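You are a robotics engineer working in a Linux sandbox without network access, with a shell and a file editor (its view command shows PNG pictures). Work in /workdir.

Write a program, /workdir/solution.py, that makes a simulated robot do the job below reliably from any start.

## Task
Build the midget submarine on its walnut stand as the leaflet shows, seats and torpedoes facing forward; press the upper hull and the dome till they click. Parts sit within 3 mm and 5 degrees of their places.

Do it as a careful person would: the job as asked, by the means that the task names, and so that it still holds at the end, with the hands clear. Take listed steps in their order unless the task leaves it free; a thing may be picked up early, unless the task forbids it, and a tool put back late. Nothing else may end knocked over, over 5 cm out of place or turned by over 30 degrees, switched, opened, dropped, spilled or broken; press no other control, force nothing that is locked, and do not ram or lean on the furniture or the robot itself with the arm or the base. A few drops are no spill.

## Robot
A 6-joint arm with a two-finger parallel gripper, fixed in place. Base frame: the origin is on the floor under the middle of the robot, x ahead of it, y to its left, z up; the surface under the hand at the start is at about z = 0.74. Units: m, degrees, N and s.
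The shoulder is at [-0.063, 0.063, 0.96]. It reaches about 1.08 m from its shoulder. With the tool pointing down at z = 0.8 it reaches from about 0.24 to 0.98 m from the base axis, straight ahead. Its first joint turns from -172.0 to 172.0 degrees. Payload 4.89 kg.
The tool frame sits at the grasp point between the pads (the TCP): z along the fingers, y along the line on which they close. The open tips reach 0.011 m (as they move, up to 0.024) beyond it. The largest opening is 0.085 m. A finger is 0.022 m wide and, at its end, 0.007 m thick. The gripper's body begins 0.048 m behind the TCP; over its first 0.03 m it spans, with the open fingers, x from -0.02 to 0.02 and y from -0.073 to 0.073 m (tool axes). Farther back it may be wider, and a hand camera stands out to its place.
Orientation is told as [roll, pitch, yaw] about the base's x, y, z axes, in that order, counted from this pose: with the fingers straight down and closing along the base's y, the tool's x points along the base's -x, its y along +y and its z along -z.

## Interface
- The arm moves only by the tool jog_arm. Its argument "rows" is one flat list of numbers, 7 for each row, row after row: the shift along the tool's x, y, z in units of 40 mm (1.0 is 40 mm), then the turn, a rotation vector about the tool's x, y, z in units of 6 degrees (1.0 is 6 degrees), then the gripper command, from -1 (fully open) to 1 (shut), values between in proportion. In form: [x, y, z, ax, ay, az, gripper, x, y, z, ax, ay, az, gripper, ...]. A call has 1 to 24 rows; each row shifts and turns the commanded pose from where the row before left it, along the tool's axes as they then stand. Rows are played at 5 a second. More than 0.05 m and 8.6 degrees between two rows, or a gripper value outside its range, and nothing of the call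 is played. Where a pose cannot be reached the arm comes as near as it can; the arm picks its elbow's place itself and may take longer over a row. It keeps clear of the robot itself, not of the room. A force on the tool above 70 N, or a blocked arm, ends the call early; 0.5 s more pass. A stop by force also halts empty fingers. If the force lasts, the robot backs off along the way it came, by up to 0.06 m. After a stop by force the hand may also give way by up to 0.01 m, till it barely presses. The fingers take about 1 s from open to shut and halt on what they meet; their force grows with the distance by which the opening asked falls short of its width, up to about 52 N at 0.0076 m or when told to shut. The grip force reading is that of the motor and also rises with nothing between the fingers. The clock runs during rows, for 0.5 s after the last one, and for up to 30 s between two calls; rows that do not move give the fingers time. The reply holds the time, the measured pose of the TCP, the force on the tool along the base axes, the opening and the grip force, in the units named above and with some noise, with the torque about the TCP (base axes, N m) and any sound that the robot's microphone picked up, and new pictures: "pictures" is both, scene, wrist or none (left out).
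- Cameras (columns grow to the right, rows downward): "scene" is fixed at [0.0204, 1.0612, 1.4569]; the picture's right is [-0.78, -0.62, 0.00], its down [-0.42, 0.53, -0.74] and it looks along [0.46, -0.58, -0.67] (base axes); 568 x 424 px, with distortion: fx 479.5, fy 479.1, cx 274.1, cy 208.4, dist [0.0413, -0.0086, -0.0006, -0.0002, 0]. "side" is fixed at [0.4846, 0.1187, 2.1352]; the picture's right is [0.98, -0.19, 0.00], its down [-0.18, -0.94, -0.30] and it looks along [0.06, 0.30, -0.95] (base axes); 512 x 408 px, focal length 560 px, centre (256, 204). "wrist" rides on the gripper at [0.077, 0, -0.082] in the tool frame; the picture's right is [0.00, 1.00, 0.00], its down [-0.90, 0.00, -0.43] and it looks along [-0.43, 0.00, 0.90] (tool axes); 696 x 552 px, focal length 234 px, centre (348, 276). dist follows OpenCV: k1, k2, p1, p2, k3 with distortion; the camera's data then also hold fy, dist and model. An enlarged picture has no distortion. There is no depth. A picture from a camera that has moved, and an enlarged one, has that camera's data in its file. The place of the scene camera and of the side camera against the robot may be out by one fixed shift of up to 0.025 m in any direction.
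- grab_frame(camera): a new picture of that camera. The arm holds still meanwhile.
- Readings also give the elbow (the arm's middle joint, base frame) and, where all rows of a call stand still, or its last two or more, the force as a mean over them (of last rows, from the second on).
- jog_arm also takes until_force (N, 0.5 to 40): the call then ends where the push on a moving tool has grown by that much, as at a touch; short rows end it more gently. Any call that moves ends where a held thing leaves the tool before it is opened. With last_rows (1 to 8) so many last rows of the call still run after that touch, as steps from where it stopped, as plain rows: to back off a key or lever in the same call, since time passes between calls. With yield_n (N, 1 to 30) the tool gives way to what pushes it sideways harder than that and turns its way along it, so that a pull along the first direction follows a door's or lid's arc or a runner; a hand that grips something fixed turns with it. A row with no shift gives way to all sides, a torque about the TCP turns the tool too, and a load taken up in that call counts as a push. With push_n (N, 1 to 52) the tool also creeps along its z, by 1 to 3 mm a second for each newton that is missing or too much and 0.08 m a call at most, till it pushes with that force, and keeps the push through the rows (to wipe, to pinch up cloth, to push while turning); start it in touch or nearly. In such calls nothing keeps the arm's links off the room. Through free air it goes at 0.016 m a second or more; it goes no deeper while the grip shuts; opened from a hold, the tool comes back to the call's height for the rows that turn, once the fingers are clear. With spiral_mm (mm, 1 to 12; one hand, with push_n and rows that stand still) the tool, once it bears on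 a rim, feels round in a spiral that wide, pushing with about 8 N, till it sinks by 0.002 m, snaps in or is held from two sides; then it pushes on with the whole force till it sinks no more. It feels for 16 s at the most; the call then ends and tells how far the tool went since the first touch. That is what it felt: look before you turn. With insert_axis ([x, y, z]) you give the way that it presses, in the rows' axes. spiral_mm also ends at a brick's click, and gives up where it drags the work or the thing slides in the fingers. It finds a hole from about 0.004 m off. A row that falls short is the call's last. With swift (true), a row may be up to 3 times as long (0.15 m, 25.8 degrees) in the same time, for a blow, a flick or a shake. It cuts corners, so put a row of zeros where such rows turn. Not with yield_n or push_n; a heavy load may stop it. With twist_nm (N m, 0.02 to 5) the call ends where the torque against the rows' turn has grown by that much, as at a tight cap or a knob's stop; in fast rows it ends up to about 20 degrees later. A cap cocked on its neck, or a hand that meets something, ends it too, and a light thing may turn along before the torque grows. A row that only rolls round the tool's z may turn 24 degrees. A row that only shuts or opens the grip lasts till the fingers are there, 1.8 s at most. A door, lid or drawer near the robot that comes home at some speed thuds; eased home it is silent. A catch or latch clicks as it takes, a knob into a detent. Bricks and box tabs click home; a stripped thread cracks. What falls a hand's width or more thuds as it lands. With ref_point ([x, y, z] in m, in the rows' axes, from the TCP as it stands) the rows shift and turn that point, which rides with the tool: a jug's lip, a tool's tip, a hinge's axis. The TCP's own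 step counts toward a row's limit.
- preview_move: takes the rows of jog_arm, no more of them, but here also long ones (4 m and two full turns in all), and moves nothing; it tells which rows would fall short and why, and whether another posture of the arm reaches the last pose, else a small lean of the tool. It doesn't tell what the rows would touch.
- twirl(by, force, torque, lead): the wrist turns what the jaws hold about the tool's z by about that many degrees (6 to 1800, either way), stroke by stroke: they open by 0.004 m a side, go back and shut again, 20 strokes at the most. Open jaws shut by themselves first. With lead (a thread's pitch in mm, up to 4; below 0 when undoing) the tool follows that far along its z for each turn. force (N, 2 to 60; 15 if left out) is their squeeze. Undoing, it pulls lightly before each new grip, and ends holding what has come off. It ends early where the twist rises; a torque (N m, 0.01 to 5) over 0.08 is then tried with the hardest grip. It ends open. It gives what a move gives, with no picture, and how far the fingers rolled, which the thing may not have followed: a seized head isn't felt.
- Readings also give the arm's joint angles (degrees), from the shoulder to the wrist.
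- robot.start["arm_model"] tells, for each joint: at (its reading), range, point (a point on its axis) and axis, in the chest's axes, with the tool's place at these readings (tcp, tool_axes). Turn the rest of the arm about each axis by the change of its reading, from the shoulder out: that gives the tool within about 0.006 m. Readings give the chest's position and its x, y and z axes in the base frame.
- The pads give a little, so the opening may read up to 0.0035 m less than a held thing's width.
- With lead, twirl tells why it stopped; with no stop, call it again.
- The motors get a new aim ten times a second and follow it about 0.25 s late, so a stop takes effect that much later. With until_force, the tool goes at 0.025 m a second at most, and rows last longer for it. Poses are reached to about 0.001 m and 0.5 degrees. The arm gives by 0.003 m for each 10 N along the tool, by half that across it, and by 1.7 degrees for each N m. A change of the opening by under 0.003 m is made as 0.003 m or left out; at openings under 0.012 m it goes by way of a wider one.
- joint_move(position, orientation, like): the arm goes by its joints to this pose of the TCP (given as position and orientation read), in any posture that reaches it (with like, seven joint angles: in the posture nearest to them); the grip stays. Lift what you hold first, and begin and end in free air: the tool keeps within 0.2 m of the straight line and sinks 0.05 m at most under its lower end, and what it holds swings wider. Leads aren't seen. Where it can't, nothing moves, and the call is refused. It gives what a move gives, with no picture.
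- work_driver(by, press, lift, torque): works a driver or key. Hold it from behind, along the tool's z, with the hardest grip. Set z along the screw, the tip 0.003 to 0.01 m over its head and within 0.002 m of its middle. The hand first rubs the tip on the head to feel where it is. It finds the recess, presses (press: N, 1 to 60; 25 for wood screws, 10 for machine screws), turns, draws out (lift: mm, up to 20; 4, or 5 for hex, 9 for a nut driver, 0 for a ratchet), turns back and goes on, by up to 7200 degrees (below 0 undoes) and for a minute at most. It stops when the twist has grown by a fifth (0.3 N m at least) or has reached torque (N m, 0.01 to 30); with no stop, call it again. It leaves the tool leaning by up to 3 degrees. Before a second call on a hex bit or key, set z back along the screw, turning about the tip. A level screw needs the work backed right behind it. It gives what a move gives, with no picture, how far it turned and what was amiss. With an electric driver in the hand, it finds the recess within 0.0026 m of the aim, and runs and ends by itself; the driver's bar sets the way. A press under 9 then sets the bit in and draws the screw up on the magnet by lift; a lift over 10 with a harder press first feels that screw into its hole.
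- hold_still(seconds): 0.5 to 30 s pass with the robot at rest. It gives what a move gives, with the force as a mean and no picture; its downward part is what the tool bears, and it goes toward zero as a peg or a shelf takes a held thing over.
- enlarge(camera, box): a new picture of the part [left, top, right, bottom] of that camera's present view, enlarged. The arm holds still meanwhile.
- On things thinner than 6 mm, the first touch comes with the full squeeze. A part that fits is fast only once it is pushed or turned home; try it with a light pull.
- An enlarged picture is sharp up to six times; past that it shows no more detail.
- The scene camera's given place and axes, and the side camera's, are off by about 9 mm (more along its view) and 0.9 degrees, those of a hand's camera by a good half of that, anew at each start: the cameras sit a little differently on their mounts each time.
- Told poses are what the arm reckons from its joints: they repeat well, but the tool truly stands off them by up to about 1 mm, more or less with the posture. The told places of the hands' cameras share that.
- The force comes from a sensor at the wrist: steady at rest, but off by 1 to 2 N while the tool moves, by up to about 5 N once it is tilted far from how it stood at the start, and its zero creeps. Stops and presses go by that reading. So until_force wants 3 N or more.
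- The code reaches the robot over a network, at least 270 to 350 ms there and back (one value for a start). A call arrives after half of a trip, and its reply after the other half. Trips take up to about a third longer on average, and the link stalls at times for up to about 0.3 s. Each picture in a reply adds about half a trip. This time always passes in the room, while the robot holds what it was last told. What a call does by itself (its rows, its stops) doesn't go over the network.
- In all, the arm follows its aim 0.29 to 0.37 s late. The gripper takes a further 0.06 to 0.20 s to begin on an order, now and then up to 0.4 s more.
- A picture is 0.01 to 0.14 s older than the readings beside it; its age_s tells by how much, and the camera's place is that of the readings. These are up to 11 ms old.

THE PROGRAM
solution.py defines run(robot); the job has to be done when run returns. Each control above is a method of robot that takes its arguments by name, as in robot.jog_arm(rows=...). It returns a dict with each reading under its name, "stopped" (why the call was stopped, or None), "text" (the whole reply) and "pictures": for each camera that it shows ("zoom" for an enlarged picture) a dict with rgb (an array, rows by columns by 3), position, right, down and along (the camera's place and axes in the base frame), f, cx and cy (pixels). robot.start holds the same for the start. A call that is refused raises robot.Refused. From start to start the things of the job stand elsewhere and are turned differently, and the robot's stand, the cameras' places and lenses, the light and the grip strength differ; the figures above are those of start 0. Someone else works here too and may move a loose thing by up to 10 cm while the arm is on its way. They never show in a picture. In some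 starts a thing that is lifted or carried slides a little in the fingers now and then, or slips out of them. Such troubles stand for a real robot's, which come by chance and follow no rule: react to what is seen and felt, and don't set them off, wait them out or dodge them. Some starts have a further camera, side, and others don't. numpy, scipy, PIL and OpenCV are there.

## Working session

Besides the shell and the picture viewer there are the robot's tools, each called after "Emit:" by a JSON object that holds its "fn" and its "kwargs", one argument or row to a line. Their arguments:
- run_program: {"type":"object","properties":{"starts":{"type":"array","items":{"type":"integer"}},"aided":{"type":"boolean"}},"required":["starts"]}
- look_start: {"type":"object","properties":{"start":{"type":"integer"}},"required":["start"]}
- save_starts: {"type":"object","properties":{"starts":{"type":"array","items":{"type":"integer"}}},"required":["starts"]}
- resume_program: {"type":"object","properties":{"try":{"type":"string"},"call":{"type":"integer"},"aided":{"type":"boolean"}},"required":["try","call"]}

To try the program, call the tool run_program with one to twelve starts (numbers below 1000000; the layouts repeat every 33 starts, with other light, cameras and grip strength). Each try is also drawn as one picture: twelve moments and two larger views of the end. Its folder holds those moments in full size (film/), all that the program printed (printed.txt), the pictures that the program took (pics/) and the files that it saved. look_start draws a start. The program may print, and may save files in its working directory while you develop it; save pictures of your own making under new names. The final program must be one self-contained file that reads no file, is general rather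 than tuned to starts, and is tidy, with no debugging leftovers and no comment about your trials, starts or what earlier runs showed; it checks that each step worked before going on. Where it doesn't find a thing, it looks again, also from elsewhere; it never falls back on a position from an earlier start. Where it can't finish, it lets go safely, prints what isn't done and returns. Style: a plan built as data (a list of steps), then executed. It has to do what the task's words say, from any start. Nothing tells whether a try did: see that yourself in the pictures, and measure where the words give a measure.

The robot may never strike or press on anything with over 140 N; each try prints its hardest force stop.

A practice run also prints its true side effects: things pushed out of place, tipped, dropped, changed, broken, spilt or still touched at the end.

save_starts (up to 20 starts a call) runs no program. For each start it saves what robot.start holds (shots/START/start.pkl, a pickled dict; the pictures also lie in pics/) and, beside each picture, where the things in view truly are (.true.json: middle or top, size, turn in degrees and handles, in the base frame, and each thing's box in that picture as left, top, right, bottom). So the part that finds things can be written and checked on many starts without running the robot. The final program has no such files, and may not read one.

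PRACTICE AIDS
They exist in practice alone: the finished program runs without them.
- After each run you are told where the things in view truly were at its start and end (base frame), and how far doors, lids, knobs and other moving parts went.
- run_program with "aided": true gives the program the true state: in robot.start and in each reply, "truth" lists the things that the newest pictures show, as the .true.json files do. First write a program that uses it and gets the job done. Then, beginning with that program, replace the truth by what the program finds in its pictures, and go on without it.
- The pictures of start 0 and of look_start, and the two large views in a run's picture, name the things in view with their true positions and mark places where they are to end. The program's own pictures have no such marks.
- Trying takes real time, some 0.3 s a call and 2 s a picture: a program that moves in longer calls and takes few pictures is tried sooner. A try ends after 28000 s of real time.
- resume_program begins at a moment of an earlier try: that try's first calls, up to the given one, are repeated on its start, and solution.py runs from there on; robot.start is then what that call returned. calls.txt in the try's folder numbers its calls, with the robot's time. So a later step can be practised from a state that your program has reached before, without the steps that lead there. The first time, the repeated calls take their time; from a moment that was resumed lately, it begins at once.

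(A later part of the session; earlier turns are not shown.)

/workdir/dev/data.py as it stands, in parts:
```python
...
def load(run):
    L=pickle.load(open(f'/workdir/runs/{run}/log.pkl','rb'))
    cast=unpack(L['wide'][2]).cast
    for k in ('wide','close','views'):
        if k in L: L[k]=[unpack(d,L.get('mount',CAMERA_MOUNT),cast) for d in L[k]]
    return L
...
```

View /tmp/a.png

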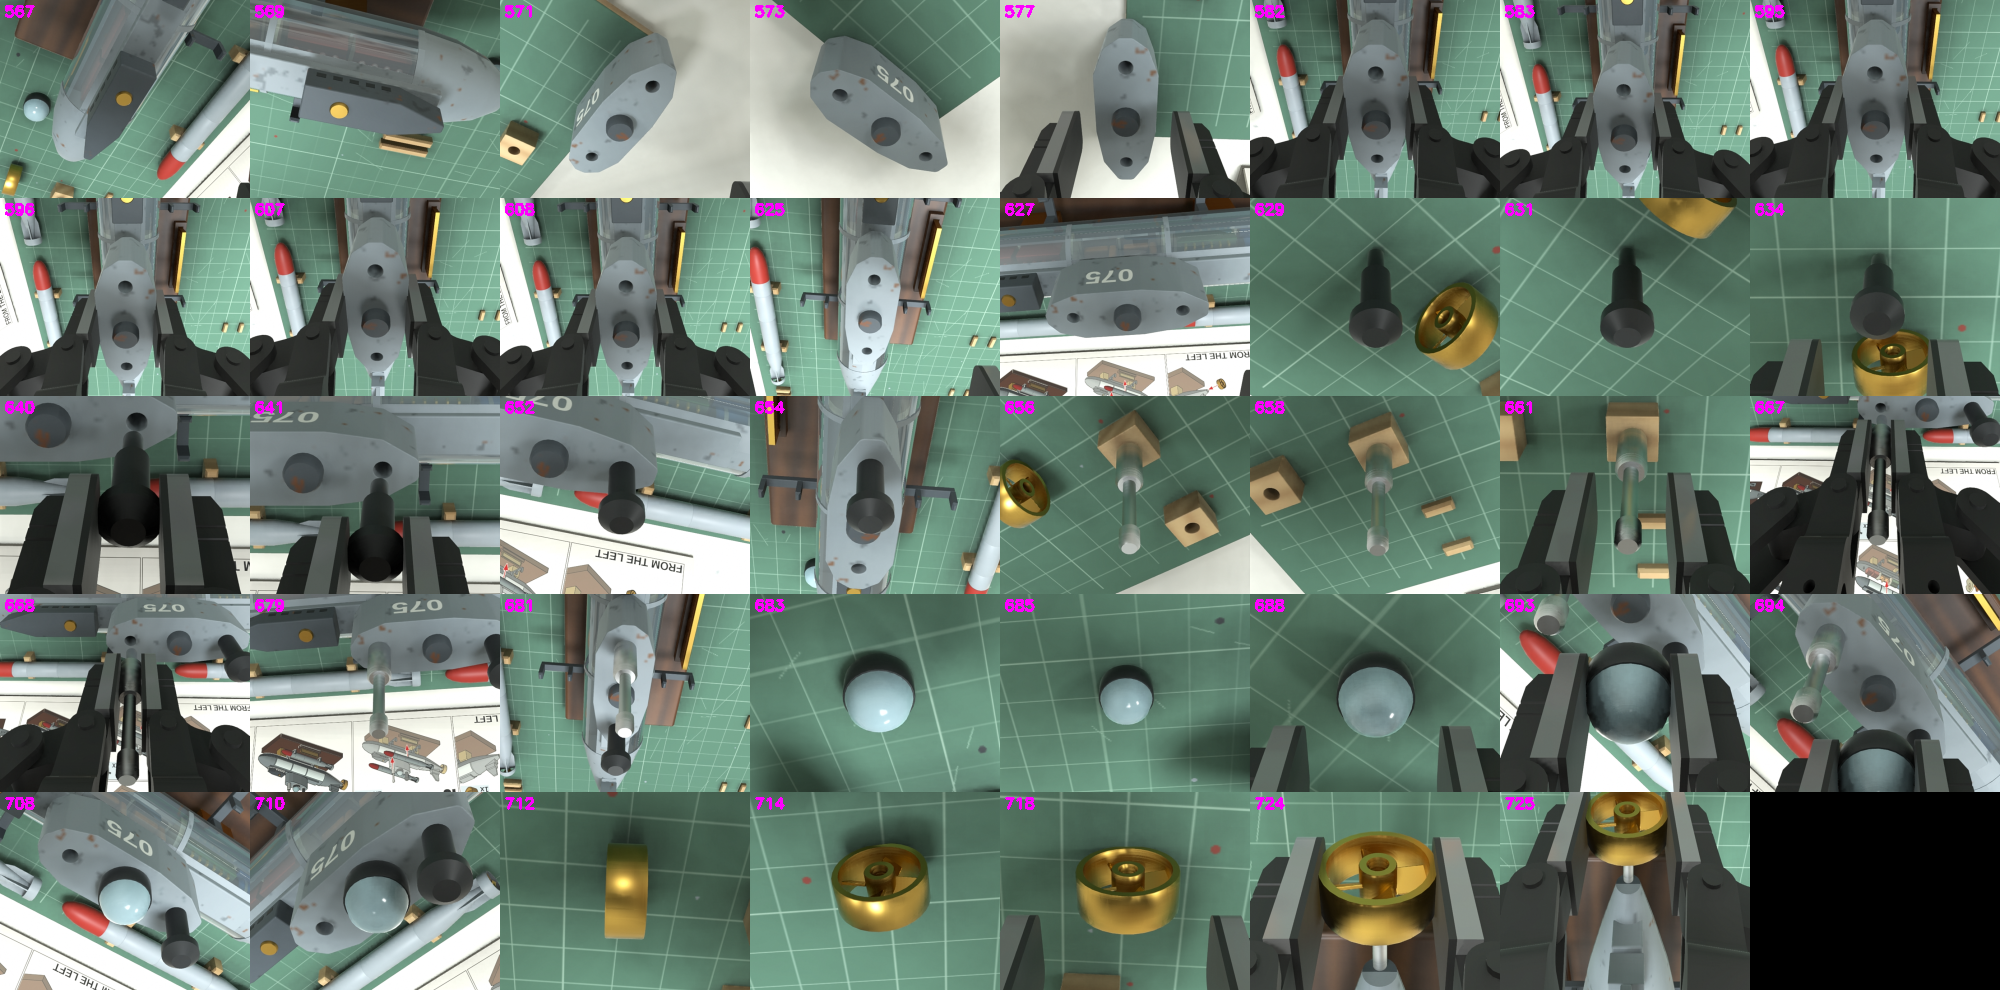

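```bash
cd /workdir; cp solution.py dev/solution_v033.py; cat src/70_holds.py src/65_world.py
```

```text
# ---------------------------------------------------------------- choosing how to hold a part

FRONT_CELL, FRONT_CORNER = 0.5, np.array([-70.0, 0.0])
FAIR_BITE, CORNER_BITE = 1.8, 3.0
CORNER = 9.3  # how far off their middle the pads take a part that only their corners can get at
REGRASP_COST, HARD = 5.0, 18.0
HOVER = 32.0  # how far back along the fingers the hand waits before it takes a part


@lru_cache(maxsize=None)
def hand_front(opening, margin):
    """Over the tool's x and |y|: how far along its z the hand reaches, kept clear by a margin."""
    x, y = np.meshgrid(np.arange(380), np.arange(180), indexing="ij")
    cells = (np.stack([x, y], -1) + 0.5) * FRONT_CELL + FRONT_CORNER
    front = np.full(x.shape, -1e4, np.float32)
    for solid in gripper(opening).solids:
        under = ((cells >= solid.low[:2]) & (cells <= solid.high[:2])).all(-1)
        lift = np.where(np.abs(solid.normals[:, 2]) < 1e-6, 1e-6, solid.normals[:, 2])
        levels = -(cells[under] @ solid.normals[:, :2].T + solid.offsets) / lift
        top, bottom = levels[:, lift > 0].min(1), levels[:, lift < 0].max(1)
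        front[under] = np.maximum(front[under], np.where(top >= bottom, top, -1e4))
    if not margin:
        return front

    def widened(front, by):
        return cv2.dilate(front, np.ones((2 * round(by / FRONT_CELL) + 1,) * 2)) + 0.7 * by

    return np.maximum(widened(front, margin), widened(np.where(front < -45, front, -1e4), 4 * margin))


def advance(tools, points, front):
    """How far each tool may go along its z before the hand meets a point."""
    room = np.full(len(tools), 99.0)
    for first in range(0, len(tools) if len(points) else 0, 100):
        some = tools[first:first + 100].astype(np.float32)
        local = (points.astype(np.float32) - some[:, None, :3, 3]) @ some[:, :3, :3]
        i = np.clip((local[..., 0] - FRONT_CORNER[0]) / FRONT_CELL, 0, front.shape[0] - 1).astype(int)
        j = np.minimum(np.abs(local[..., 1]) / FRONT_CELL, front.shape[1] - 1).astype(int)
        room[first:first + 100] = (local[..., 2] - front[i, j]).min(1)
    return room


def along_z(tools, distances):
    tools = tools.copy()
    tools[..., :3, 3] += tools[..., :3, 2] * np.asarray(distances)[..., None]
    return tools


# The tool's frames about a part, with the span by which the TCP may go on from each: from the least
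# that bites on a corner, by way of the least that bites fairly, to the most that is of use.
Holds = namedtuple("Holds", "frames width least fair most cost")


def holds_by(kind, grips):
    rows = []
    for axis, width, patches, cost in grips:
        centre, tip = np.mean([patch.mean(0) for patch in patches], 0), tip_depth(width)
        corner_cost = 0.3 if kind.axle is None else 2.0
        wider = kind.fine_skin[np.abs((kind.fine_skin - centre) @ axis) > width / 2 + 0.7]
        for degrees, flip, aside in itertools.product(range(0, 360, 15), (0, 180), (0, -CORNER, CORNER)):
            tool = shift(centre) @ swing(Y, axis) @ turn(Y, degrees) @ turn(Z, flip) @ shift(aside, 0, 0)
            depths = [local[np.abs(local[:, 0]) < 10.5, 2] for local in (carry(inverse(tool), patch) for patch in patches)]
            if all(map(len, depths)):
                corner, first, last = np.max([np.percentile(some, (0, 10, 100)) for some in depths], 0)
                least = min(corner + CORNER_BITE, first + FAIR_BITE) - tip
                most = min(np.clip(last + 1, first + 7, first + 18) - tip,
                           advance(tool[None], wider, hand_front(round(width), 0))[0] - 0.6,
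                           advance(tool[None], kind.fine_skin, hand_front(min(round(width + 2.5), 85), 0))[0] - 0.6)
                if most >= least:
                    rows.append((tool, width, least, first + FAIR_BITE - tip, most, cost + bool(aside) * corner_cost))
    return Holds(*map(np.array, zip(*rows)))


@lru_cache(maxsize=None)
def holds_of(kind):
    return holds_by(kind, kind.grips)


def pinches(thing):
    """Makeshift grips on whatever stands out farthest to two sides of a part as it lies."""
    skin = thing.kind.fine_skin
    for yaw in range(0, 180, 15):
        axis = carry(turn(Z, yaw), X) @ thing.pose[:3, :3]
        along = skin @ axis - ((skin @ axis).max() + (skin @ axis).min()) / 2
        patches = [(skin - np.outer(along, axis))[side * along > along.max() - 1] for side in SIDES]
        if along.max() < FULL_OPENING / 2 - 3:
            yield Grip(axis, 2 * along.max(), patches, 2 + 3 * cdist(*patches).min() / along.max())


Rating = namedtuple("Rating", "cost depth opening")


def rate_holds(bench, linkage, thing, holds, poses, jaws, way=-Z):
    """For each pose of a part and each hold: the cost, the depth and the opening of the free hand.

    The part comes or leaves along the way.
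    """
    tools = poses[:, None] @ holds.frames
    rating = Rating(*np.full((3, *tools.shape[:2]), np.inf))
    tilt = np.degrees(np.arccos(np.clip(-tools[..., 2, 2], -1, 1)))
    i, h = np.nonzero(tilt < 80)
    tools, tilt = tools[i, h], tilt[i, h]
    deepest = along_z(tools, holds.most[h])
    _, slack, housings = linkage.solve(deepest)
    housings = np.concatenate([housings, housings[:, :3] - HOVER * tools[:, None, :3, 2]], 1)
    possible = (linkage.reaches(deepest, 2) & linkage.reaches(along_z(tools, holds.least[h] - jaws.retreat), 2)
                & linkage.reaches(shift(-30 * way) @ deepest, 2))
    possible[possible] = bench.clearance(housings[possible], 80, thing).min(1, initial=80) > 72
    camera_ahead = np.maximum(tools[:, :2, 0] @ way[:2], 0)
    base = holds.cost[h] + (tilt / 32) ** 2 + (tilt / 62) ** 8 + np.exp(-np.maximum(slack, 0) / 8) + 1.5 * camera_ahead
    points = bench.obstacles(carry(poses[0], thing.kind.shape.middle), thing)
    for width in np.unique(holds.width):
        rows = np.flatnonzero(possible & (holds.width[h] == width))
        shut = np.minimum.reduce([advance(shift(-back * way) @ tools[rows], points, hand_front(round(width), 1))
                                  for back in (0, 10)] + [holds.most[h[rows]]])
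        for gap, extra in jaws.gaps if len(rows) else ():
            opening = min(round(width + 2 * gap), FULL_OPENING)
            depth = np.minimum(shut, advance(tools[rows], points, hand_front(opening, 1)))
            corners = np.r_[gripper(opening).corners, gripper(round(width)).corners]
            placed = corners @ tools[rows, :3, :3].transpose(0, 2, 1) + deepest[rows, None, :3, 3]
            above = placed[..., 2] - ground_level(bench.mat, placed) - np.where(corners[:, 2] < -45, 6, 0.7)
            depth = np.minimum(depth, holds.most[h[rows]] - above.min(1) / tools[rows, 2, 2])
            spare = depth - holds.fair[h[rows]]
            cost = base[rows] + extra + (np.maximum(5 - spare, 0) / 4) ** 2 + 5 * (spare < 0)
            cost[depth < holds.least[h[rows]]] = np.inf
            better = cost < rating.cost[i[rows], h[rows]]
            for column, values in zip(rating, (cost, depth, np.full(len(rows), opening))):
                column[i[rows[better]], h[rows[better]]] = values[better]
    return rating


# What the free jaws need: a choice of (room on each side of the part, cost), and a run back along the fingers.
Jaws = namedtuple("Jaws", "gaps retreat")
PICK = Jaws(((5, 0), (2.5, 0.5), (1.3, 2)), 30)
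PICK_ANEW = Jaws(PICK.gaps[:2], 30)
RELEASE = Jaws(((3, 0), (1.8, 0.3)), 12)
BERTH = box((-200, 180), (-25, 105), 0)
LEANS = [carry(turn(axis, degrees), -Z) for axis in (X, Y, -X, -Y) for degrees in (15, 30, 45, 60, 90)]

# One carry of a part: where it is taken to be, the hold, where it goes (None for any free spot), and the
# openings before and after.
Carry = namedtuple("Carry", "source hold width goal opening release final cost")


def variants(kind, pose, degrees=10):
    """Poses that differ only by a turn about the part's axle, one of them with its y level."""
    if kind.axle is None:
        return [pose]
    R, across = pose[:3, :3], np.cross(kind.axle, Y)
    if abs(R[2] @ kind.axle) < 0.99:
        pose = pose @ turn(kind.axle, np.degrees(np.arctan2(-R[2] @ Y, R[2] @ across)))
    return [pose @ turn(kind.axle, roll) for roll in np.arange(0, 360, degrees)]


def steady_downs(kind):
    return [down for down, margin in sorted(kind.footings, key=lambda footing: -footing[1])[:6] if margin > 14]


def lay_bys(bench, thing, downs):
    """For a few free spots on the mat, the poses in which a part would lie there with these sides down."""
    kind, pitch = thing.kind, 4.0
    cells = mat_cells(bench.mat, pitch)

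    def cell_of(points):
        index = (carry(inverse(bench.mat), points)[..., :2] + MAT[:2]) / pitch
        return tuple(np.clip(index[..., k], 0, cells.shape[1 - k] - 1).astype(int) for k in (1, 0))

    free = np.pad(np.ones(np.subtract(cells.shape[:2], 2), np.uint8), 1)
    taken = [other.points for other in bench.others(thing)]
    for points in taken + [carry(stand.pose, BERTH) for stand in bench.things if stand.kind is STAND]:
        cv2.fillConvexPoly(free, cv2.convexHull(np.int32(cell_of(points)[::-1]).T), 0)
    room = pitch * cv2.distanceTransform(free, cv2.DIST_L2, 5)
    worth = np.minimum(room, 70) - np.abs(np.linalg.norm(cells[..., :2], axis=2) - 700) / 12
    found = []
    for _ in range(3):
        spot = cells[np.unravel_index(worth.argmax(), worth.shape)]
        worth[np.linalg.norm(cells - spot, axis=2) < 110] = -np.inf
        poses = [shift(spot + Z * ((kind.outermost - kind.shape.middle) @ down).max()) @ turn(Z, yaw)
                 @ swing(down, -Z) @ shift(-kind.shape.middle) for down in downs for yaw in range(0, 360, 15)]
        if poses := [pose for pose in poses if room[cell_of(carry(pose, kind.coarse_skin))].min() > 8]:
            found.append(np.array(poses))
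    return found


def lean_tos(bench, thing):
    """For a thin plate, which gives little hold while it lies flat: the poses in which it would lean on the stand."""
    kind, stand, poses = thing.kind, bench.one(STAND), []
    size = kind.shape.high - kind.shape.low
    for x, side, twin in itertools.product((-90, 90), SIDES, kind.twins) if stand and size.min() < 6 else ():
        tip = turn(X, -25 * side)
        pose, face = tip @ swing(np.eye(3)[size.argmin()], Y) @ twin, carry(tip, side * Y)
        pose = shift(x, 0, -carry(pose, kind.shape.corners)[:, 2].min()) @ pose
        gap = (STAND.shape.solids[0].points @ face).min() - (carry(pose, kind.shape.corners) @ face).max()
        pose = stand.pose @ shift(0, (gap - 0.7) / face[1], 0) @ pose
        if bench.clearance(carry(pose, kind.coarse_skin) + 9 * Z, 9, thing, stand).min() > 8:
            poses.append(pose)
    return poses


def plan_carry(bench, linkage, thing, goals, way, whim=0.0):
    """The first carry of the cheapest way to one of the goals.

    Where the hand cannot turn the part far enough in one go, it is laid down and taken anew; where
    that is hard too, it is set down aslant so that it rights itself. The whim adds chance to the
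    costs of the holds, so that one that has failed is not chosen again and again.
    """
    def rate(poses, *how):
        return rate_holds(bench, linkage, thing, holds, poses, *how)

    def cheapest(option):
        return (take.cost.min(0) + option[0].min(0)).min()

    kind, holds = thing.kind, holds_of(thing.kind)
    holds = holds._replace(cost=holds.cost + whim * np.sin(holds.frames[:, :3, 1:3].reshape(-1, 6) @ RANDOM.normal(size=6) * 2) ** 2)
    sources = np.array(variants(kind, thing.pose))
    take, put = rate(sources, PICK), rate(goals, RELEASE, way)
    if take.cost.min() == np.inf:
        return plan_rescue(bench, linkage, thing, whim)
    options = [(put.cost, put, goals, True)]
    if cheapest(options[0]) > REGRASP_COST + 1:
        stages = [(rate(poses, PICK_ANEW), poses) for poses in lay_bys(bench, thing, steady_downs(kind))]
        stages += [(rate(pose[None], PICK_ANEW), pose[None]) for pose in lean_tos(bench, thing)]
        onward = put.cost.min(0)
        for _ in range(3):
            costs = [rating.cost + REGRASP_COST + (rating.cost + onward).min(1, keepdims=True) for rating, _ in stages]
            onward = np.min([onward] + [cost.min(0) for cost in costs], axis=0)
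        options += [(cost, *stage, False) for cost, stage in zip(costs, stages)]
    if min(map(cheapest, options)) > HARD:
        margin = max([0] + [margin for down, margin in kind.footings if down[2] < -0.99])
        for poses in lay_bys(bench, thing, LEANS):
            rating, lean = rate(poses, PICK_ANEW), np.degrees(np.arccos(poses[:, 2, 2:3]))
            options.append((rating.cost + REGRASP_COST + lean / 7 + 30 * (lean > margin - 8), rating, poses, False))
    cost, put, goals, final = min(options, key=cheapest)
    turned = np.arccos(np.clip((np.einsum("aij,bij->ab", sources[:, :3, :3], goals[:, :3, :3]) - 1) / 2, -1, 1))
    facing = (sources[:, None] @ holds.frames)[..., :3, 0] @ bench.mat[:3, 1]
    total = (take.cost + 0.15 * facing)[:, None] + cost + 0.1 * turned[..., None]
    s, g, h = np.unravel_index(total.argmin(), total.shape)
    if total[s, g, h] == np.inf:
        return plan_rescue(bench, linkage, thing, whim)
    hold = along_z(holds.frames[h], min(take.depth[s, h], put.depth[g, h]))
    return Carry(sources[s], hold, holds.width[h], goals[g], take.opening[s, h], put.opening[g, h], final, total[s, g, h])


def plan_rescue(bench, linkage, thing, whim):
    """A carry that just draws a part out of a tight spot, by any grip at all."""
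    holds = holds_by(thing.kind, [*thing.kind.grips, *pinches(thing)])
    take = rate_holds(bench, linkage, thing, holds, thing.pose[None], PICK, np.zeros(3))
    cost = take.cost[0] + whim * RANDOM.random(len(holds.cost))
    if cost[h := cost.argmin()] == np.inf:
        raise Trouble("there is no way to hold it")
    return Carry(thing.pose, along_z(holds.frames[h], take.depth[0, h]), holds.width[h], None, take.opening[0, h], None, False, cost[h])


# ---------------------------------------------------------------- the bench as it is known

class Thing:
    """A thing on the bench; the parts that are mounted on it move along with it."""

    def __init__(self, kind, pose, worth=0.0):
        self.kind, self.pose, self.worth = kind, pose, worth
        self.riders, self.carrier = [], None

    @property
    def root(self):
        return self.carrier.root if self.carrier else self

    @property
    def family(self):
        return [self] + [thing for rider in self.riders for thing in rider.family]

    def joined(self, things):
        """Some things as one kind of thing, in the frame of this one."""
        parts = [(thing.kind.shape, inverse(self.pose) @ thing.pose) for thing in things]
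        return Kind(self.kind.name, lambda: [solid.moved(pose) for shape, pose in parts for solid in shape.solids],
                    tips=self.kind.tips)

    @property
    def points(self):
        return carry(self.pose, self.kind.outermost)

    @property
    def middle(self):
        return carry(self.pose, self.kind.shape.middle)

    def bears(self, place):
        """Whether a part is mounted at this place of its frame."""
        return any(apart(rider.pose, self.pose @ shift(place))[0] < 6 for rider in self.riders)

    def move(self, pose):
        pose = frame(spin(spin_vector(pose)), pose[:3, 3])
        for rider in self.riders:
            rider.move(pose @ inverse(self.pose) @ rider.pose)
        self.pose = pose


class Bench:
    """The mat, the things, and the rests and the leaflet that are to be left alone."""

    def __init__(self, mat):
        self.mat, self.things, self.fixtures, self.leaflet = mat, [], [], None
        self.add_fixture(Shape([Solid(box(*MAT[:2], (-MAT[2], 0)), "mat")]), mat)

    def add_fixture(self, shape, pose):
        self.fixtures.append(Thing(Kind("fixture", lambda: shape.solids), pose))

    def rest_at(self, point):
        return next((rest for rest in self.fixtures[1:] if rest.kind.shape.clearance(carry(inverse(rest.pose), [point]))[0] < 3), None)

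    def one(self, kind):
        return next((thing for thing in self.things if thing.kind is kind), None)

    def missing(self):
        """The kinds of the things that are not on record, once for each."""
        return [kind for k, kind in enumerate(INVENTORY)
                if sum(thing.kind is kind for thing in self.things) < INVENTORY[:k + 1].count(kind)]

    def without(self, *things):
        bench = copy.copy(self)
        bench.things = [thing for thing in self.things if thing not in things]
        return bench

    def others(self, *left_out):
        return [thing for thing in self.things + self.fixtures[1:] if thing not in left_out]

    def blockers(self, *left_out):
        return [(thing.kind.shape, thing.pose) for thing in self.others(*left_out)]

    def top(self):
        return max(thing.points[:, 2].max() for thing in self.things)

    def spikes(self, level):
        """Points on the small things and at the tips of the large ones, above a level."""
        points = np.concatenate([carry(thing.pose, thing.kind.coarse_skin) if thing.kind.small else thing.points
                                 for thing in self.things] + [np.zeros((0, 3))])
        return points[points[:, 2] > level]

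    def obstacles(self, centre, *left_out):
        """Points on everything round a centre, close together where it is near."""
        rim = self.fixtures[0].kind.shape.lines[:2]
        points = [carry(self.mat, np.linspace(*rim, 300).reshape(-1, 3))]
        for thing in self.others(*left_out):
            near = thing.kind.shape.clearance(carry(inverse(thing.pose), [centre]), 70)[0] < 70
            fine = carry(thing.pose, thing.kind.fine_skin if near else np.zeros((0, 3)))
            points += [fine[np.linalg.norm(fine - centre, axis=1) < 70], carry(thing.pose, thing.kind.coarse_skin)]
        points = np.concatenate(points)
        distance = np.linalg.norm(points - centre, axis=1)
        return points[(distance < 330) & (points[:, 2] > centre[2] - 60 + 0.3 * distance)]

    def clearance(self, points, limit, *left_out):
        """How far each point is from the nearest thing, wall or ground, up to the limit."""
        flat = points.reshape(-1, 3)
        walls = (WALLS - carry(inverse(self.mat), flat)[:, :2]).min(1, initial=limit)
        gaps = np.minimum(flat[:, 2] - ground_level(self.mat, flat), walls)
        for thing in self.others(*left_out):
            corners = thing.points
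            rows = np.flatnonzero(flat[:, 2] < corners[:, 2].max() + limit)
            rows = rows[((flat[rows] > corners.min(0) - limit) & (flat[rows] < corners.max(0) + limit)).all(1)]
            gaps[rows] = np.minimum(gaps[rows], thing.kind.shape.clearance(carry(inverse(thing.pose), flat[rows]), limit))
        return gaps.reshape(points.shape[:-1])
```

```bash
cd /workdir; cat src/30_arm.py src/75_pilot.py; cat runs/033_start5001/pics/693_zoom.json
```

```text
# ---------------------------------------------------------------- the arm

DOWN = np.diag([-1.0, 1.0, -1.0])
FULL_OPENING = 85.0
ROWS_PER_CALL = 24
GIVE = 0.3  # millimetres by which the arm gives for each newton


class Trouble(Exception):
    """Something that keeps the present step from going on as planned."""


class Linkage:
    """The arm's geometry in the posture that it starts in."""

    def __init__(self, start):
        model = start["arm_model"]
        joints = [k for k, axis in enumerate(model["axis"]) if any(axis)]
        axis = np.array(model["axis"])[joints]
        *point, tcp = 1000 * (np.r_[np.array(model["point"])[joints], [model["tcp"]]] + start["chest position"])
        self.limits = np.array(model["range"])[joints]
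        self.shoulder = point[0]
        self.side = (point[4] - point[0]) @ axis[1]
        self.upper, self.fore = (np.linalg.norm(np.cross(point[k + 1] - point[k], axis[1])) for k in (1, 2))
        self.wrist = (point[4] - point[5]) @ axis[4]
        self.hand = (tcp - point[4]) @ axis[5]

    def solve(self, poses):
        """For a stack of tool poses: joint angles, reach to spare and the middles of the arm's last housings."""
        x, y, z, tcp = np.moveaxis(poses[:, :3], 2, 0)
        hub = tcp - self.hand * z
        flat = (hub - self.shoulder)[:, :2]
        radius = np.maximum(np.linalg.norm(flat, axis=1), self.side + 1)
        base = np.arctan2(flat[:, 1], flat[:, 0]) - np.arcsin(self.side / radius)
        ahead = np.c_[np.cos(base), np.sin(base), 0 * base]
        left = np.cross(Z, ahead)
        back = unit(np.cross(left, z))
        knee = hub + self.wrist * back
        out, up = np.sum((knee - self.shoulder) * ahead, 1), knee[:, 2] - self.shoulder[2]
        stretch = np.hypot(out, up)
        cosine = (stretch ** 2 - self.upper ** 2 - self.fore ** 2) / (2 * self.upper * self.fore)
        elbow = np.arccos(np.clip(cosine, -1, 1))
        lift = np.arctan2(out, up) - np.arctan2(self.fore * np.sin(elbow), self.upper + self.fore * np.cos(elbow))
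        slant = np.arctan2(-np.sum(back * ahead, 1), -back[:, 2])
        angles = np.degrees(np.c_[base, lift, elbow, lift + elbow + np.pi / 2 - slant,
                                  np.arccos(np.clip(np.sum(z * left, 1), -1, 1)),
                                  np.arctan2(-np.sum(back * y, 1), np.sum(back * x, 1))])
        heel = knee - 0.95 * self.side * left
        forearm = ahead * np.sin(lift + elbow)[:, None] + Z * np.cos(lift + elbow)[:, None]
        housings = np.stack([hub, knee, heel, heel - 110 * forearm, heel - 220 * forearm], 1)
        return angles, self.upper + self.fore - stretch, housings

    def reaches(self, poses, spare=4.0):
        angles, slack, _ = self.solve(poses)
        within = ((angles > self.limits[:, 0] + 4) & (angles < self.limits[:, 1] - 4)).all(1)
        return within & (slack > spare) & (np.abs(angles[:, 4] - 90) < 72)

    def blend(self, A, B, shares):
        """Poses on the straight line from A to B that turn the way the wrist's joints do."""
        a, b = self.solve(np.array([A, B]))[0]
        poses = []
        for share in shares:
            base, lift, elbow, bend, yaw, roll = a + (b - a) * share
            pose = (turn(Z, base) @ turn(Y, lift + elbow - bend) @ turn(X, 90 - yaw)
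                    @ frame(DOWN) @ turn(Z, roll))
            pose[:3, 3] = A[:3, 3] + (B[:3, 3] - A[:3, 3]) * share
            poses.append(pose)
        return poses


class Arm:
    """Moves the tool through poses and keeps the newest readings.

    Rows shift the commanded pose, which the tool reaches only to about a millimetre; the aim is the
    running estimate of that pose.
    """

    def __init__(self, robot):
        self.robot, self.linkage, self.clicks = robot, Linkage(robot.start), 0
        self.note(robot.start)
        self.asked, self.aim, self.steady = self.opening, self.pose, 0
        self.load = self.hold = None

    @property
    def load_pose(self):
        return self.pose @ inverse(self.hold)

    def note(self, reply):
        R = Rotation.from_euler("xyz", reply["orientation"], degrees=True).as_matrix() @ DOWN
        self.pose = frame(R, 1000 * np.array(reply["position"]))
        self.opening = 1000 * reply["opening"]
        self.force = np.array(reply["wrist_force"])
        self.clicks += any(sound in str(reply.get("heard")) for sound in ("snap", "click"))
        self.reply = reply
        return reply

    def line(self, A, B, step=45.0, degrees=7.6):
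        """The poses after A on the way to B, a row apart."""
        a, b = self.linkage.solve(np.array([A, B]))[0]
        count = max(1, int(np.ceil(max(apart(A, B)[0] / step, np.abs(b - a)[4:].max() / degrees))))
        while True:
            poses = self.linkage.blend(A, B, np.arange(1, count + 1) / count)
            if max(apart(P, Q)[1] for P, Q in zip([A] + poses, poses)) <= degrees:
                return poses
            count += 1

    def play(self, poses, rest=0, **options):
        """Sends poses as rows, each told from the one before; returns why it was stopped, if it was."""
        poses = [self.aim, *poses]
        poses += poses[-1:] * rest
        grip = float(np.clip(1 - 2 * self.asked / FULL_OPENING, -1, 1))
        steps = [inverse(A) @ B for A, B in zip(poses, poses[1:])]
        rows = [[*step[:3, 3] / 40, *np.degrees(spin_vector(step)) / 6, grip] for step in steps]
        for first in range(0, len(rows), ROWS_PER_CALL):
            chunk = np.ravel(rows[first:first + ROWS_PER_CALL]).tolist()
            try:
                stopped = self.note(self.robot.jog_arm(rows=chunk, **options))["stopped"]
            except self.robot.Refused as refusal:
                self.aim = self.pose
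                raise Trouble(f"the move was refused: {refusal}") from None
            if stopped:
                break
        if stopped or np.any(np.greater(apart(poses[-1], self.pose), (2, 1))):
            self.aim, self.steady = self.pose, 0
        else:
            self.steady = 0 if apart(poses[0], poses[-1])[0] > 60 else min(self.steady + 1, 4)
            self.aim = between(poses[-1], self.pose, 1 / (self.steady + 1))
        if self.load and (self.opening < self.asked + 1.5 or "left the tool" in (stopped or "")):
            self.load = None
            raise Trouble("it slipped out of the fingers")
        return stopped

    def move(self, *goals, step=45.0):
        """Goes through free air, from goal to goal."""
        poses = [self.aim]
        for goal in goals:
            if np.any(np.greater(apart(poses[-1], goal), 0.02)):
                poses += self.line(poses[-1], goal, step) + [goal]
        stopped = self.play(poses[1:] or goals[-1:])
        if stopped or np.any(np.greater(apart(self.pose, goals[-1]), (8, 3))):
            raise Trouble(stopped or "the arm fell short of its aim")

    def settle(self, goal, way, points, tolerance):
        """Comes at a pose anew till some points of the tool's frame are that close to their lines along the way."""
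        for attempt in range(10):
            errors = np.cross(carry(self.pose, points) - carry(goal, points), way)
            if np.linalg.norm(errors, axis=1).max() < tolerance * (1 + attempt / 8):
                break
            aside = shift(3.5 * unit(np.cross(way, RANDOM.normal(size=3))) - 4 * way)
            askew = turn(RANDOM.normal(size=3), 1.2 * (np.ptp(points, axis=0).max() > 80))
            if stopped := self.play([*self.line(self.aim, aside @ goal @ askew, 12), goal], rest=2):
                raise Trouble(stopped)

    def feel(self, goal, force, step):
        """Goes slowly towards a pose; tells whether it met something on the way."""
        return bool(self.play(self.line(self.aim, goal, step), rest=1, until_force=force))

    def press(self, way, force, free, reach):
        """Pushes with up to a force over the free reading and within a reach, till it clicks, and eases off.

        Returns the pose at the hardest push.
        """
        def felt():
            return (free - self.force) @ way

        start, clicks = self.pose, self.clicks
        for _ in range(12):
            if felt() > force - 1.5 or self.clicks > clicks or (self.pose - start)[:3, 3] @ way > reach:
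                break
            self.play(self.line(self.aim, shift(way * np.clip(GIVE * (force - felt()), 1.2, 3)) @ self.aim, 1.5), rest=2)
        deepest = self.pose
        for _ in range(6):
            if felt() < 3:
                break
            self.play(self.line(self.aim, shift(-way * max(GIVE * felt(), 1.2)) @ self.aim, 3), rest=2)
        return deepest

    def set_opening(self, opening):
        self.asked = float(np.clip(opening, 0, FULL_OPENING))
        self.play([], rest=2)


# ---------------------------------------------------------------- moving about the bench

AIR = 22.0
LEAST_CRUISE = 50.0


@lru_cache(maxsize=None)
def hand_skin(opening):
    return gripper(opening).skin(14.0)


class Pilot:
    """Finds ways through the air for the hand and for the load that it holds."""

    def __init__(self, arm, bench):
        self.arm, self.bench = arm, bench

    def opening(self):
        return round(max(self.arm.opening, self.arm.asked) / 2) * 2

    def points(self, poses, opening=None):
        arm, points = self.arm, hand_skin(opening or self.opening())
        if arm.load:
            points = np.r_[points, carry(inverse(arm.hold), arm.load.kind.coarse_skin)]
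        return points @ poses[:, :3, :3].transpose(0, 2, 1) + poses[:, None, :3, 3]

    def gaps(self, poses, limit=AIR, opening=None):
        """For each pose of the tool, the least room round the hand, the load and the arm."""
        points, housings = self.points(poses, opening), self.arm.linkage.solve(poses)[2]
        spikes = (self.bench.spikes(points[..., 2].min() - limit) - poses[:, None, :3, 3]) @ poses[:, :3, :3]
        pokes = gripper(opening or self.opening()).clearance(spikes.reshape(-1, 3), limit).reshape(spikes.shape[:2])
        return np.min([self.bench.clearance(points, limit).min(1), pokes.min(1, initial=limit),
                       self.bench.clearance(housings, limit + 52).min(1) - 52], axis=0)

    def raised(self, pose, level):
        """The pose lifted till nothing hangs below a level, and drawn in till the arm reaches it."""
        pose = shift(0, 0, max(level - self.points(pose[None])[..., 2].min(), 0)) @ pose
        inward = -unit(pose[:3, 3] * (1, 1, 0))
        options = np.array([shift(inward * distance) @ pose for distance in range(0, 400, 4)])
        return options[self.arm.linkage.reaches(options, 2).argmax()]

    def path_gaps(self, *goals, step=12):
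        """The room along a path; there is none where the arm does not reach."""
        poses = np.array([goals[0]] + [pose for A, B in zip(goals, goals[1:]) for pose in self.arm.line(A, B, step)])
        here = np.linalg.norm((poses - self.arm.pose)[:, :3, 3], axis=1) < 20
        return np.where(self.arm.linkage.reaches(poses, 0.5) | here, self.gaps(poses), -99)

    def way_out(self, pose):
        """A pose near this one from which the hand can rise freely: another one only under an overhang."""
        def tightness(out):
            gaps = self.path_gaps(pose, out, self.raised(out, self.bench.mat[2, 3] + 130), step=7)
            return gaps.min() < room - 1.5, np.sum(np.maximum(8 - gaps, 0) ** 2) + apart(pose, out)[0] / 8

        room = min(self.gaps(pose[None])[0], 8)
        if not tightness(pose)[0]:
            return pose
        sides = [-pose[:3, 2]] + [carry(turn(Z, yaw), X) for yaw in range(0, 360, 45)]
        return min([pose] + [shift(side * distance) @ pose for distance in (20, 45, 80) for side in sides], key=tightness)

    def ascent(self, pose, level):
        """Poses on the way from this one up to a level: straight up, as far as the arm's reach allows."""
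        top = self.raised(pose, level)
        if np.allclose(top[:2], pose[:2]):
            return [pose, top]
        return [pose] + [self.raised(pose, height) for height in np.linspace(level - (top - pose)[2, 3], level, 6)[1:]]

    def travel(self, goal):
        """Goes up, across and down again, no higher than need be; failing that, by a detour nearer the base."""
        start, paths = self.arm.pose, []
        leave, enter = self.way_out(start), self.way_out(goal)
        room = np.minimum(self.gaps(np.array([start, goal])), 8) - 3
        for detour, level in itertools.product((0, 120), self.bench.mat[2, 3] + np.arange(LEAST_CRUISE, 420, 25)):
            up, down = self.ascent(leave, level), self.ascent(enter, level)[::-1]
            across = [shift(-detour * unit(pose[:3, 3] * (1, 1, 0))) @ pose for pose in (up[-1], down[0]) if detour]
            margin = self.path_gaps(up[-1], *across, down[0]).min() - AIR + 1
            if margin > -10:
                margin = min(margin / 3, self.path_gaps(start, *up).min() - room[0], self.path_gaps(*down, goal).min() - room[1])
            paths.append((margin - detour / 100, up + across + down))
            if margin >= 0:
                break
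        margin, path = max(paths, key=lambda path: path[0])
        if margin < -3:
            raise Trouble("there is no clear way there")
        self.arm.move(*path, goal)

    def open_hand(self):
        """Opens the empty hand wide, after raising it to where there is room for that."""
        arm = self.arm
        if not arm.load and arm.asked < FULL_OPENING:
            poses = np.array([self.raised(arm.pose, self.bench.mat[2, 3] + height) for height in range(0, 300, 20)])
            room = np.min([self.gaps(poses, 15, opening) for opening in (50, 84)], axis=0)
            if apart(pose := poses[room.argmax()], arm.pose)[0] > 1:
                self.travel(pose)
            arm.asked = FULL_OPENING
{"position": [0.5667, 0.3838, 1.0344], "right": [-0.9908, -0.1357, 0.0029], "down": [-0.1216, 0.8973, 0.4245], "along": [-0.0602, 0.4202, -0.9054], "f": 1313.8, "cx": 392.9, "cy": -21.5, "age_s": 0.04}
```

```bash
cd /workdir; grep -n "def gripper" -A34 src/20_kit.py; grep -n "def tip_depth" -A4 src/*.py; grep -n "def propeller" -A12 src/20_kit.py; grep -n "def casing" -A10 src/20_kit.py
```

```text
175:def gripper(opening):
176-    """The hand in the tool's frame; its first two solids are the pads."""
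177-    def pivot(y, z, radius=5.0):
178-        return [(y + radius * np.cos(a), z + radius * np.sin(a)) for a in np.arange(8) * np.pi / 4]
179-
180-    y, tip = opening / 2, tip_depth(opening)
181-    crank = 0.508 - np.arcsin((y - 5.7) / 57.5)
182-    knuckle = pivot(30.6 + 32.1 * np.cos(crank), -83.5 + 32.1 * np.sin(crank))
183-    inner, outer = pivot(y + 7.5, tip - 44.5), pivot(y + 25.5, tip - 51)
184-    links = [([(y, tip), (y + 7.5, tip), (y, tip - 37.5), (y + 7.5, tip - 37.5)], 11),
185-             ([(y + 7.5, tip - 8), (y + 12.5, tip - 9), (y + 13.5, tip - 19)] + inner + outer, 7.5),
186-             (outer + knuckle, 13.5), (inner + pivot(13.2, -77.5, 6), 17.5)]
187-    bodies = [prism(X, np.array(outline) * (side, 1), half) for outline, half in links for side in SIDES]
188-    bodies += [rod(Z, (-290, -105), 40, sides=12), np.r_[rod(Z, (-105, -105), 38, sides=12), box(19, 30, (-64, -64))],
189-               box((-60, -33), 17, (-123, -78)), carry(CAMERA_MOUNT, box(17, 17, (-30, -8))),
190-               prism(Y, [(30, -122), (30, -138), (85, -92), (85, -108)], 8)]
191-    return Shape(Solid(points, "black") for points in bodies)
src/20_kit.py:166:def tip_depth(opening):
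src/20_kit.py-167-    """How far the finger tips reach beyond the TCP."""
src/20_kit.py-168-    return np.sqrt(57.5 ** 2 - (opening / 2 - 5.7) ** 2) - 33
src/20_kit.py-169-
src/20_kit.py-170-
99:def propeller():
100-    yield Solid(rod(X, 6, 14.9, sides=32), "brass", [rod(X, 6.1, 12.9, sides=32)])
101-    yield Solid(rod(X, 6, 4.7, sides=16), "brass", [rod(X, 6.1, 2.8, sides=16)])
102-
103-
104-def tower():
105-    plan = mirrored([(-40.4, 4.3), (-28, 12), (-8, 15), (24, 15), (37.1, 9.9), (42, 3)])
106-    holes = [rod(Z, (17.5, 32), 3.4, (28 * side, 0, 0), 16) for side in SIDES]
107-    yield Solid(prism(Z, plan, (0, 31.85)), "grey", holes + [box(20.5, 5.5, (-0.1, 7.5))])
108-    yield Solid(lathe(Z, [(31.85, 6.95), (36.6, 6.95), (38, 6)]), "slate")
109-
110-
111-def casing():
111:def casing():
112-    plan = mirrored([(-30.85, 8.93), (9, 8.93), (30.85, 1.9)])
113-    yield Solid(prism(Z, plan, (0, 12.6)), "slate", [box((-18.4, 12.6), 4.5, (-0.1, 7.5))])
114-    yield Solid(rod(Z, (12.6, 12.9), 3.6, (-14.5, 0, 0), 16), "brass")
115-
116-
117-def nameplate():
118-    yield Solid(np.r_[box(35, 2.04, (1.35, 23.4)), box(34, 1, (0, 0))], "brass")
119-
120-
121-def torpedo():
```

View /workdir/runs/033_start5000/film.png

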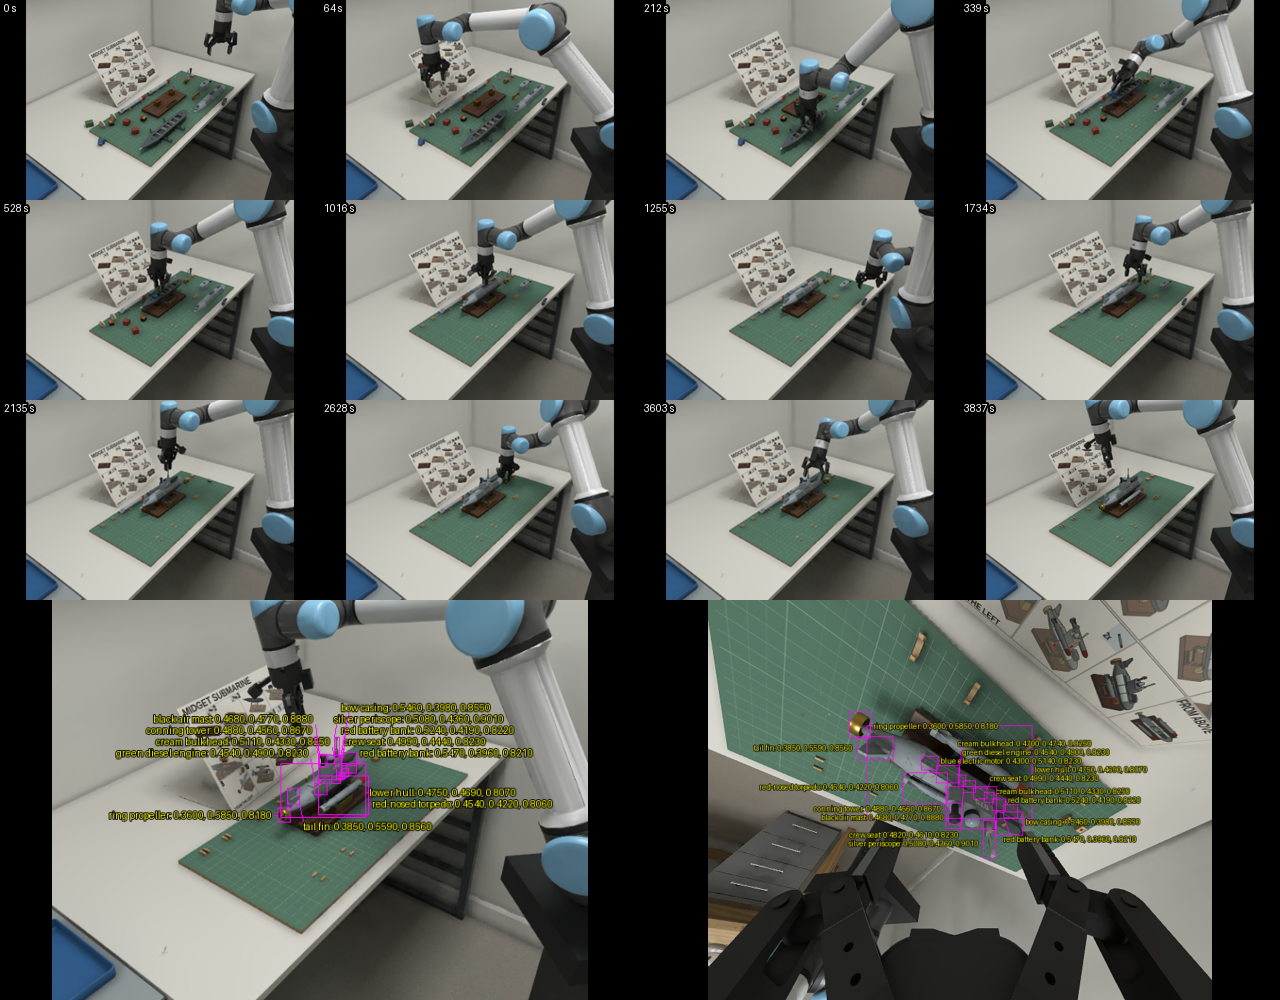

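```bash
cd /workdir; cat > dev/presheet.py <<'E'
"""pictures taken at the hover pose (an enlarge between jogs, followed by >=2 jogs): presheet.py rundir t0 t1 scale cols"""
import sys,glob,cv2,numpy as np,json
d,t0,t1,s,c=sys.argv[1],float(sys.argv[2]),float(sys.argv[3]),float(sys.argv[4]),int(sys.argv[5])
calls=[l.split() for l in open(f'/workdir/runs/{d}/calls.txt')]
num=lambda f:int(f.split('/')[-1].split('_')[0])
fs=sorted(glob.glob(f'/workdir/runs/{d}/pics/*_zoom.png'),key=num)
en=[k for k,cl in enumerate(calls) if cl[3]=='enlarge']
print(len(fs),len(en))
fs=fs[-len(en):]; en=en[-len(fs):]
ims=[]
for f,k in zip(fs,en):
    t=float(calls[k][1]); n=0
    while k+1+n<len(calls) and calls[k+1+n][3]!='enlarge': n+=1
    if t0<=t<=t1 and n>=int(sys.argv[6] if len(sys.argv)>6 else 3):
        im=cv2.resize(cv2.imread(f),(int(696*s),int(552*s)),interpolation=cv2.INTER_AREA); cv2.putText(im,f'{k+1} {t:.0f}s',(4,16),0,.5,(255,0,255),2); ims.append(im)
        print(k+1,num(f),[round(float(calls[j+1][1])-float(calls[j][1]),1) for j in range(k,min(k+n,len(calls)-1))][:12],np.round(json.load(open(f[:-3]+'json'))['along'],2))
while len(ims)%c: ims.append(ims[0]*0)
cv2.imwrite('/tmp/a.png',np.vstack([np.hstack(ims[i:i+c]) for i in range(0,len(ims),c)]))
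E
python dev/presheet.py 033_start5000 1180 3650 0.36 8
```

```text
754 754
507 557 [2.0, 1.7, 1.8, 1.8, 3.0, 1.8, 2.0, 2.7] [-0.13  0.13 -0.98]
527 578 [9.1, 5.8, 2.4] [-0.47  0.4  -0.79]
531 582 [3.0, 1.6, 2.6, 3.9] [ 0.35 -0.24 -0.9 ]
595 648 [9.2, 5.8, 2.0] [-0.31  0.53 -0.79]
599 652 [2.8, 1.6, 2.6, 3.9] [ 0.36 -0.25 -0.9 ]
664 719 [2.9, 1.5, 2.7, 3.9] [ 0.35 -0.25 -0.9 ]
731 788 [3.0, 1.6, 2.6, 3.7] [-0.36  0.25 -0.9 ]
808 866 [8.3, 5.9, 4.7] [-0.31 -0.53 -0.79]
812 871 [2.0, 2.6, 2.0, 2.6, 4.9] [-0.35  0.25 -0.9 ]
818 877 [3.9, 1.7, 2.1, 3.6] [-0.22  0.37 -0.9 ]
830 889 [7.7, 5.9, 4.8] [ 0.31 -0.53 -0.79]
834 893 [2.8, 2.0, 2.6, 6.1, 5.7, 2.8] [ 0.5   0.28 -0.82]
842 901 [2.0, 3.8, 1.7, 1.6, 1.6, 1.6, 1.6, 2.0, 2.6] [-0.58 -0.58 -0.56]
861 921 [2.8, 2.0, 2.6, 4.1] [ 0.3  -0.31 -0.9 ]
867 927 [1.9, 3.0, 1.8, 1.7, 2.9, 1.8, 1.8, 3.8, 1.8, 1.6, 1.6, 1.7] [ 0.3 -0.3 -0.9]
893 954 [2.8, 1.8, 2.6, 5.1] [ 0.29  0.31 -0.9 ]
899 960 [2.0, 1.8, 1.8, 1.8, 4.7, 1.8, 1.6, 1.6, 1.8, 1.6, 1.5, 2.0] [ 0.3  0.3 -0.9]
922 983 [2.8, 2.0, 2.6, 4.3] [ 0.31  0.3  -0.9 ]
928 989 [2.0, 1.7, 4.8, 1.7, 1.6, 1.6, 1.6, 2.0, 2.5, 2.7] [ 0.31  0.29 -0.9 ]
948 1010 [2.8, 2.4, 2.6, 5.2] [ 0.43  0.02 -0.9 ]
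954 1016 [2.0, 1.8, 5.1, 1.8, 1.6, 1.6, 1.8, 2.2, 3.7, 2.0, 2.9, 3.4] [ 0.43 -0.06 -0.9 ]
982 1044 [2.8, 1.6, 2.7, 3.0] [ 0.38  0.19 -0.9 ]
1044 1108 [2.7, 2.0, 2.6, 3.0] [ 0.38  0.19 -0.9 ]
1106 1171 [2.7, 1.6, 2.6, 3.1] [ 0.38  0.2  -0.9 ]
1169 1234 [2.7, 1.6, 2.6, 3.0] [ 0.39  0.2  -0.9 ]
1231 1297 [2.7, 1.6, 2.6, 3.0] [ 0.38  0.19 -0.9 ]
1293 1360 [2.9, 1.6, 2.6, 3.2] [ 0.38  0.2  -0.9 ]
1356 1424 [2.6, 1.5, 2.6, 3.7] [ 0.16  0.08 -0.98]
1418 1487 [2.8, 1.6, 2.6, 3.0] [ 0.38  0.19 -0.9 ]
1481 1551 [2.7, 1.6, 2.5, 3.0] [ 0.16  0.08 -0.98]
1542 1612 [2.7, 1.6, 2.6, 3.0] [ 0.39  0.2  -0.9 ]
1601 1672 [8.2, 5.9, 1.8] [ 0.58  0.22 -0.79]
1605 1676 [2.7, 1.6, 2.6, 3.2] [-0.38 -0.2  -0.9 ]
1663 1735 [8.2, 5.8, 1.9] [ 0.58  0.21 -0.79]
1667 1739 [2.0, 2.6, 2.6, 2.6, 6.0, 2.0] [-0.16 -0.08 -0.98]
```

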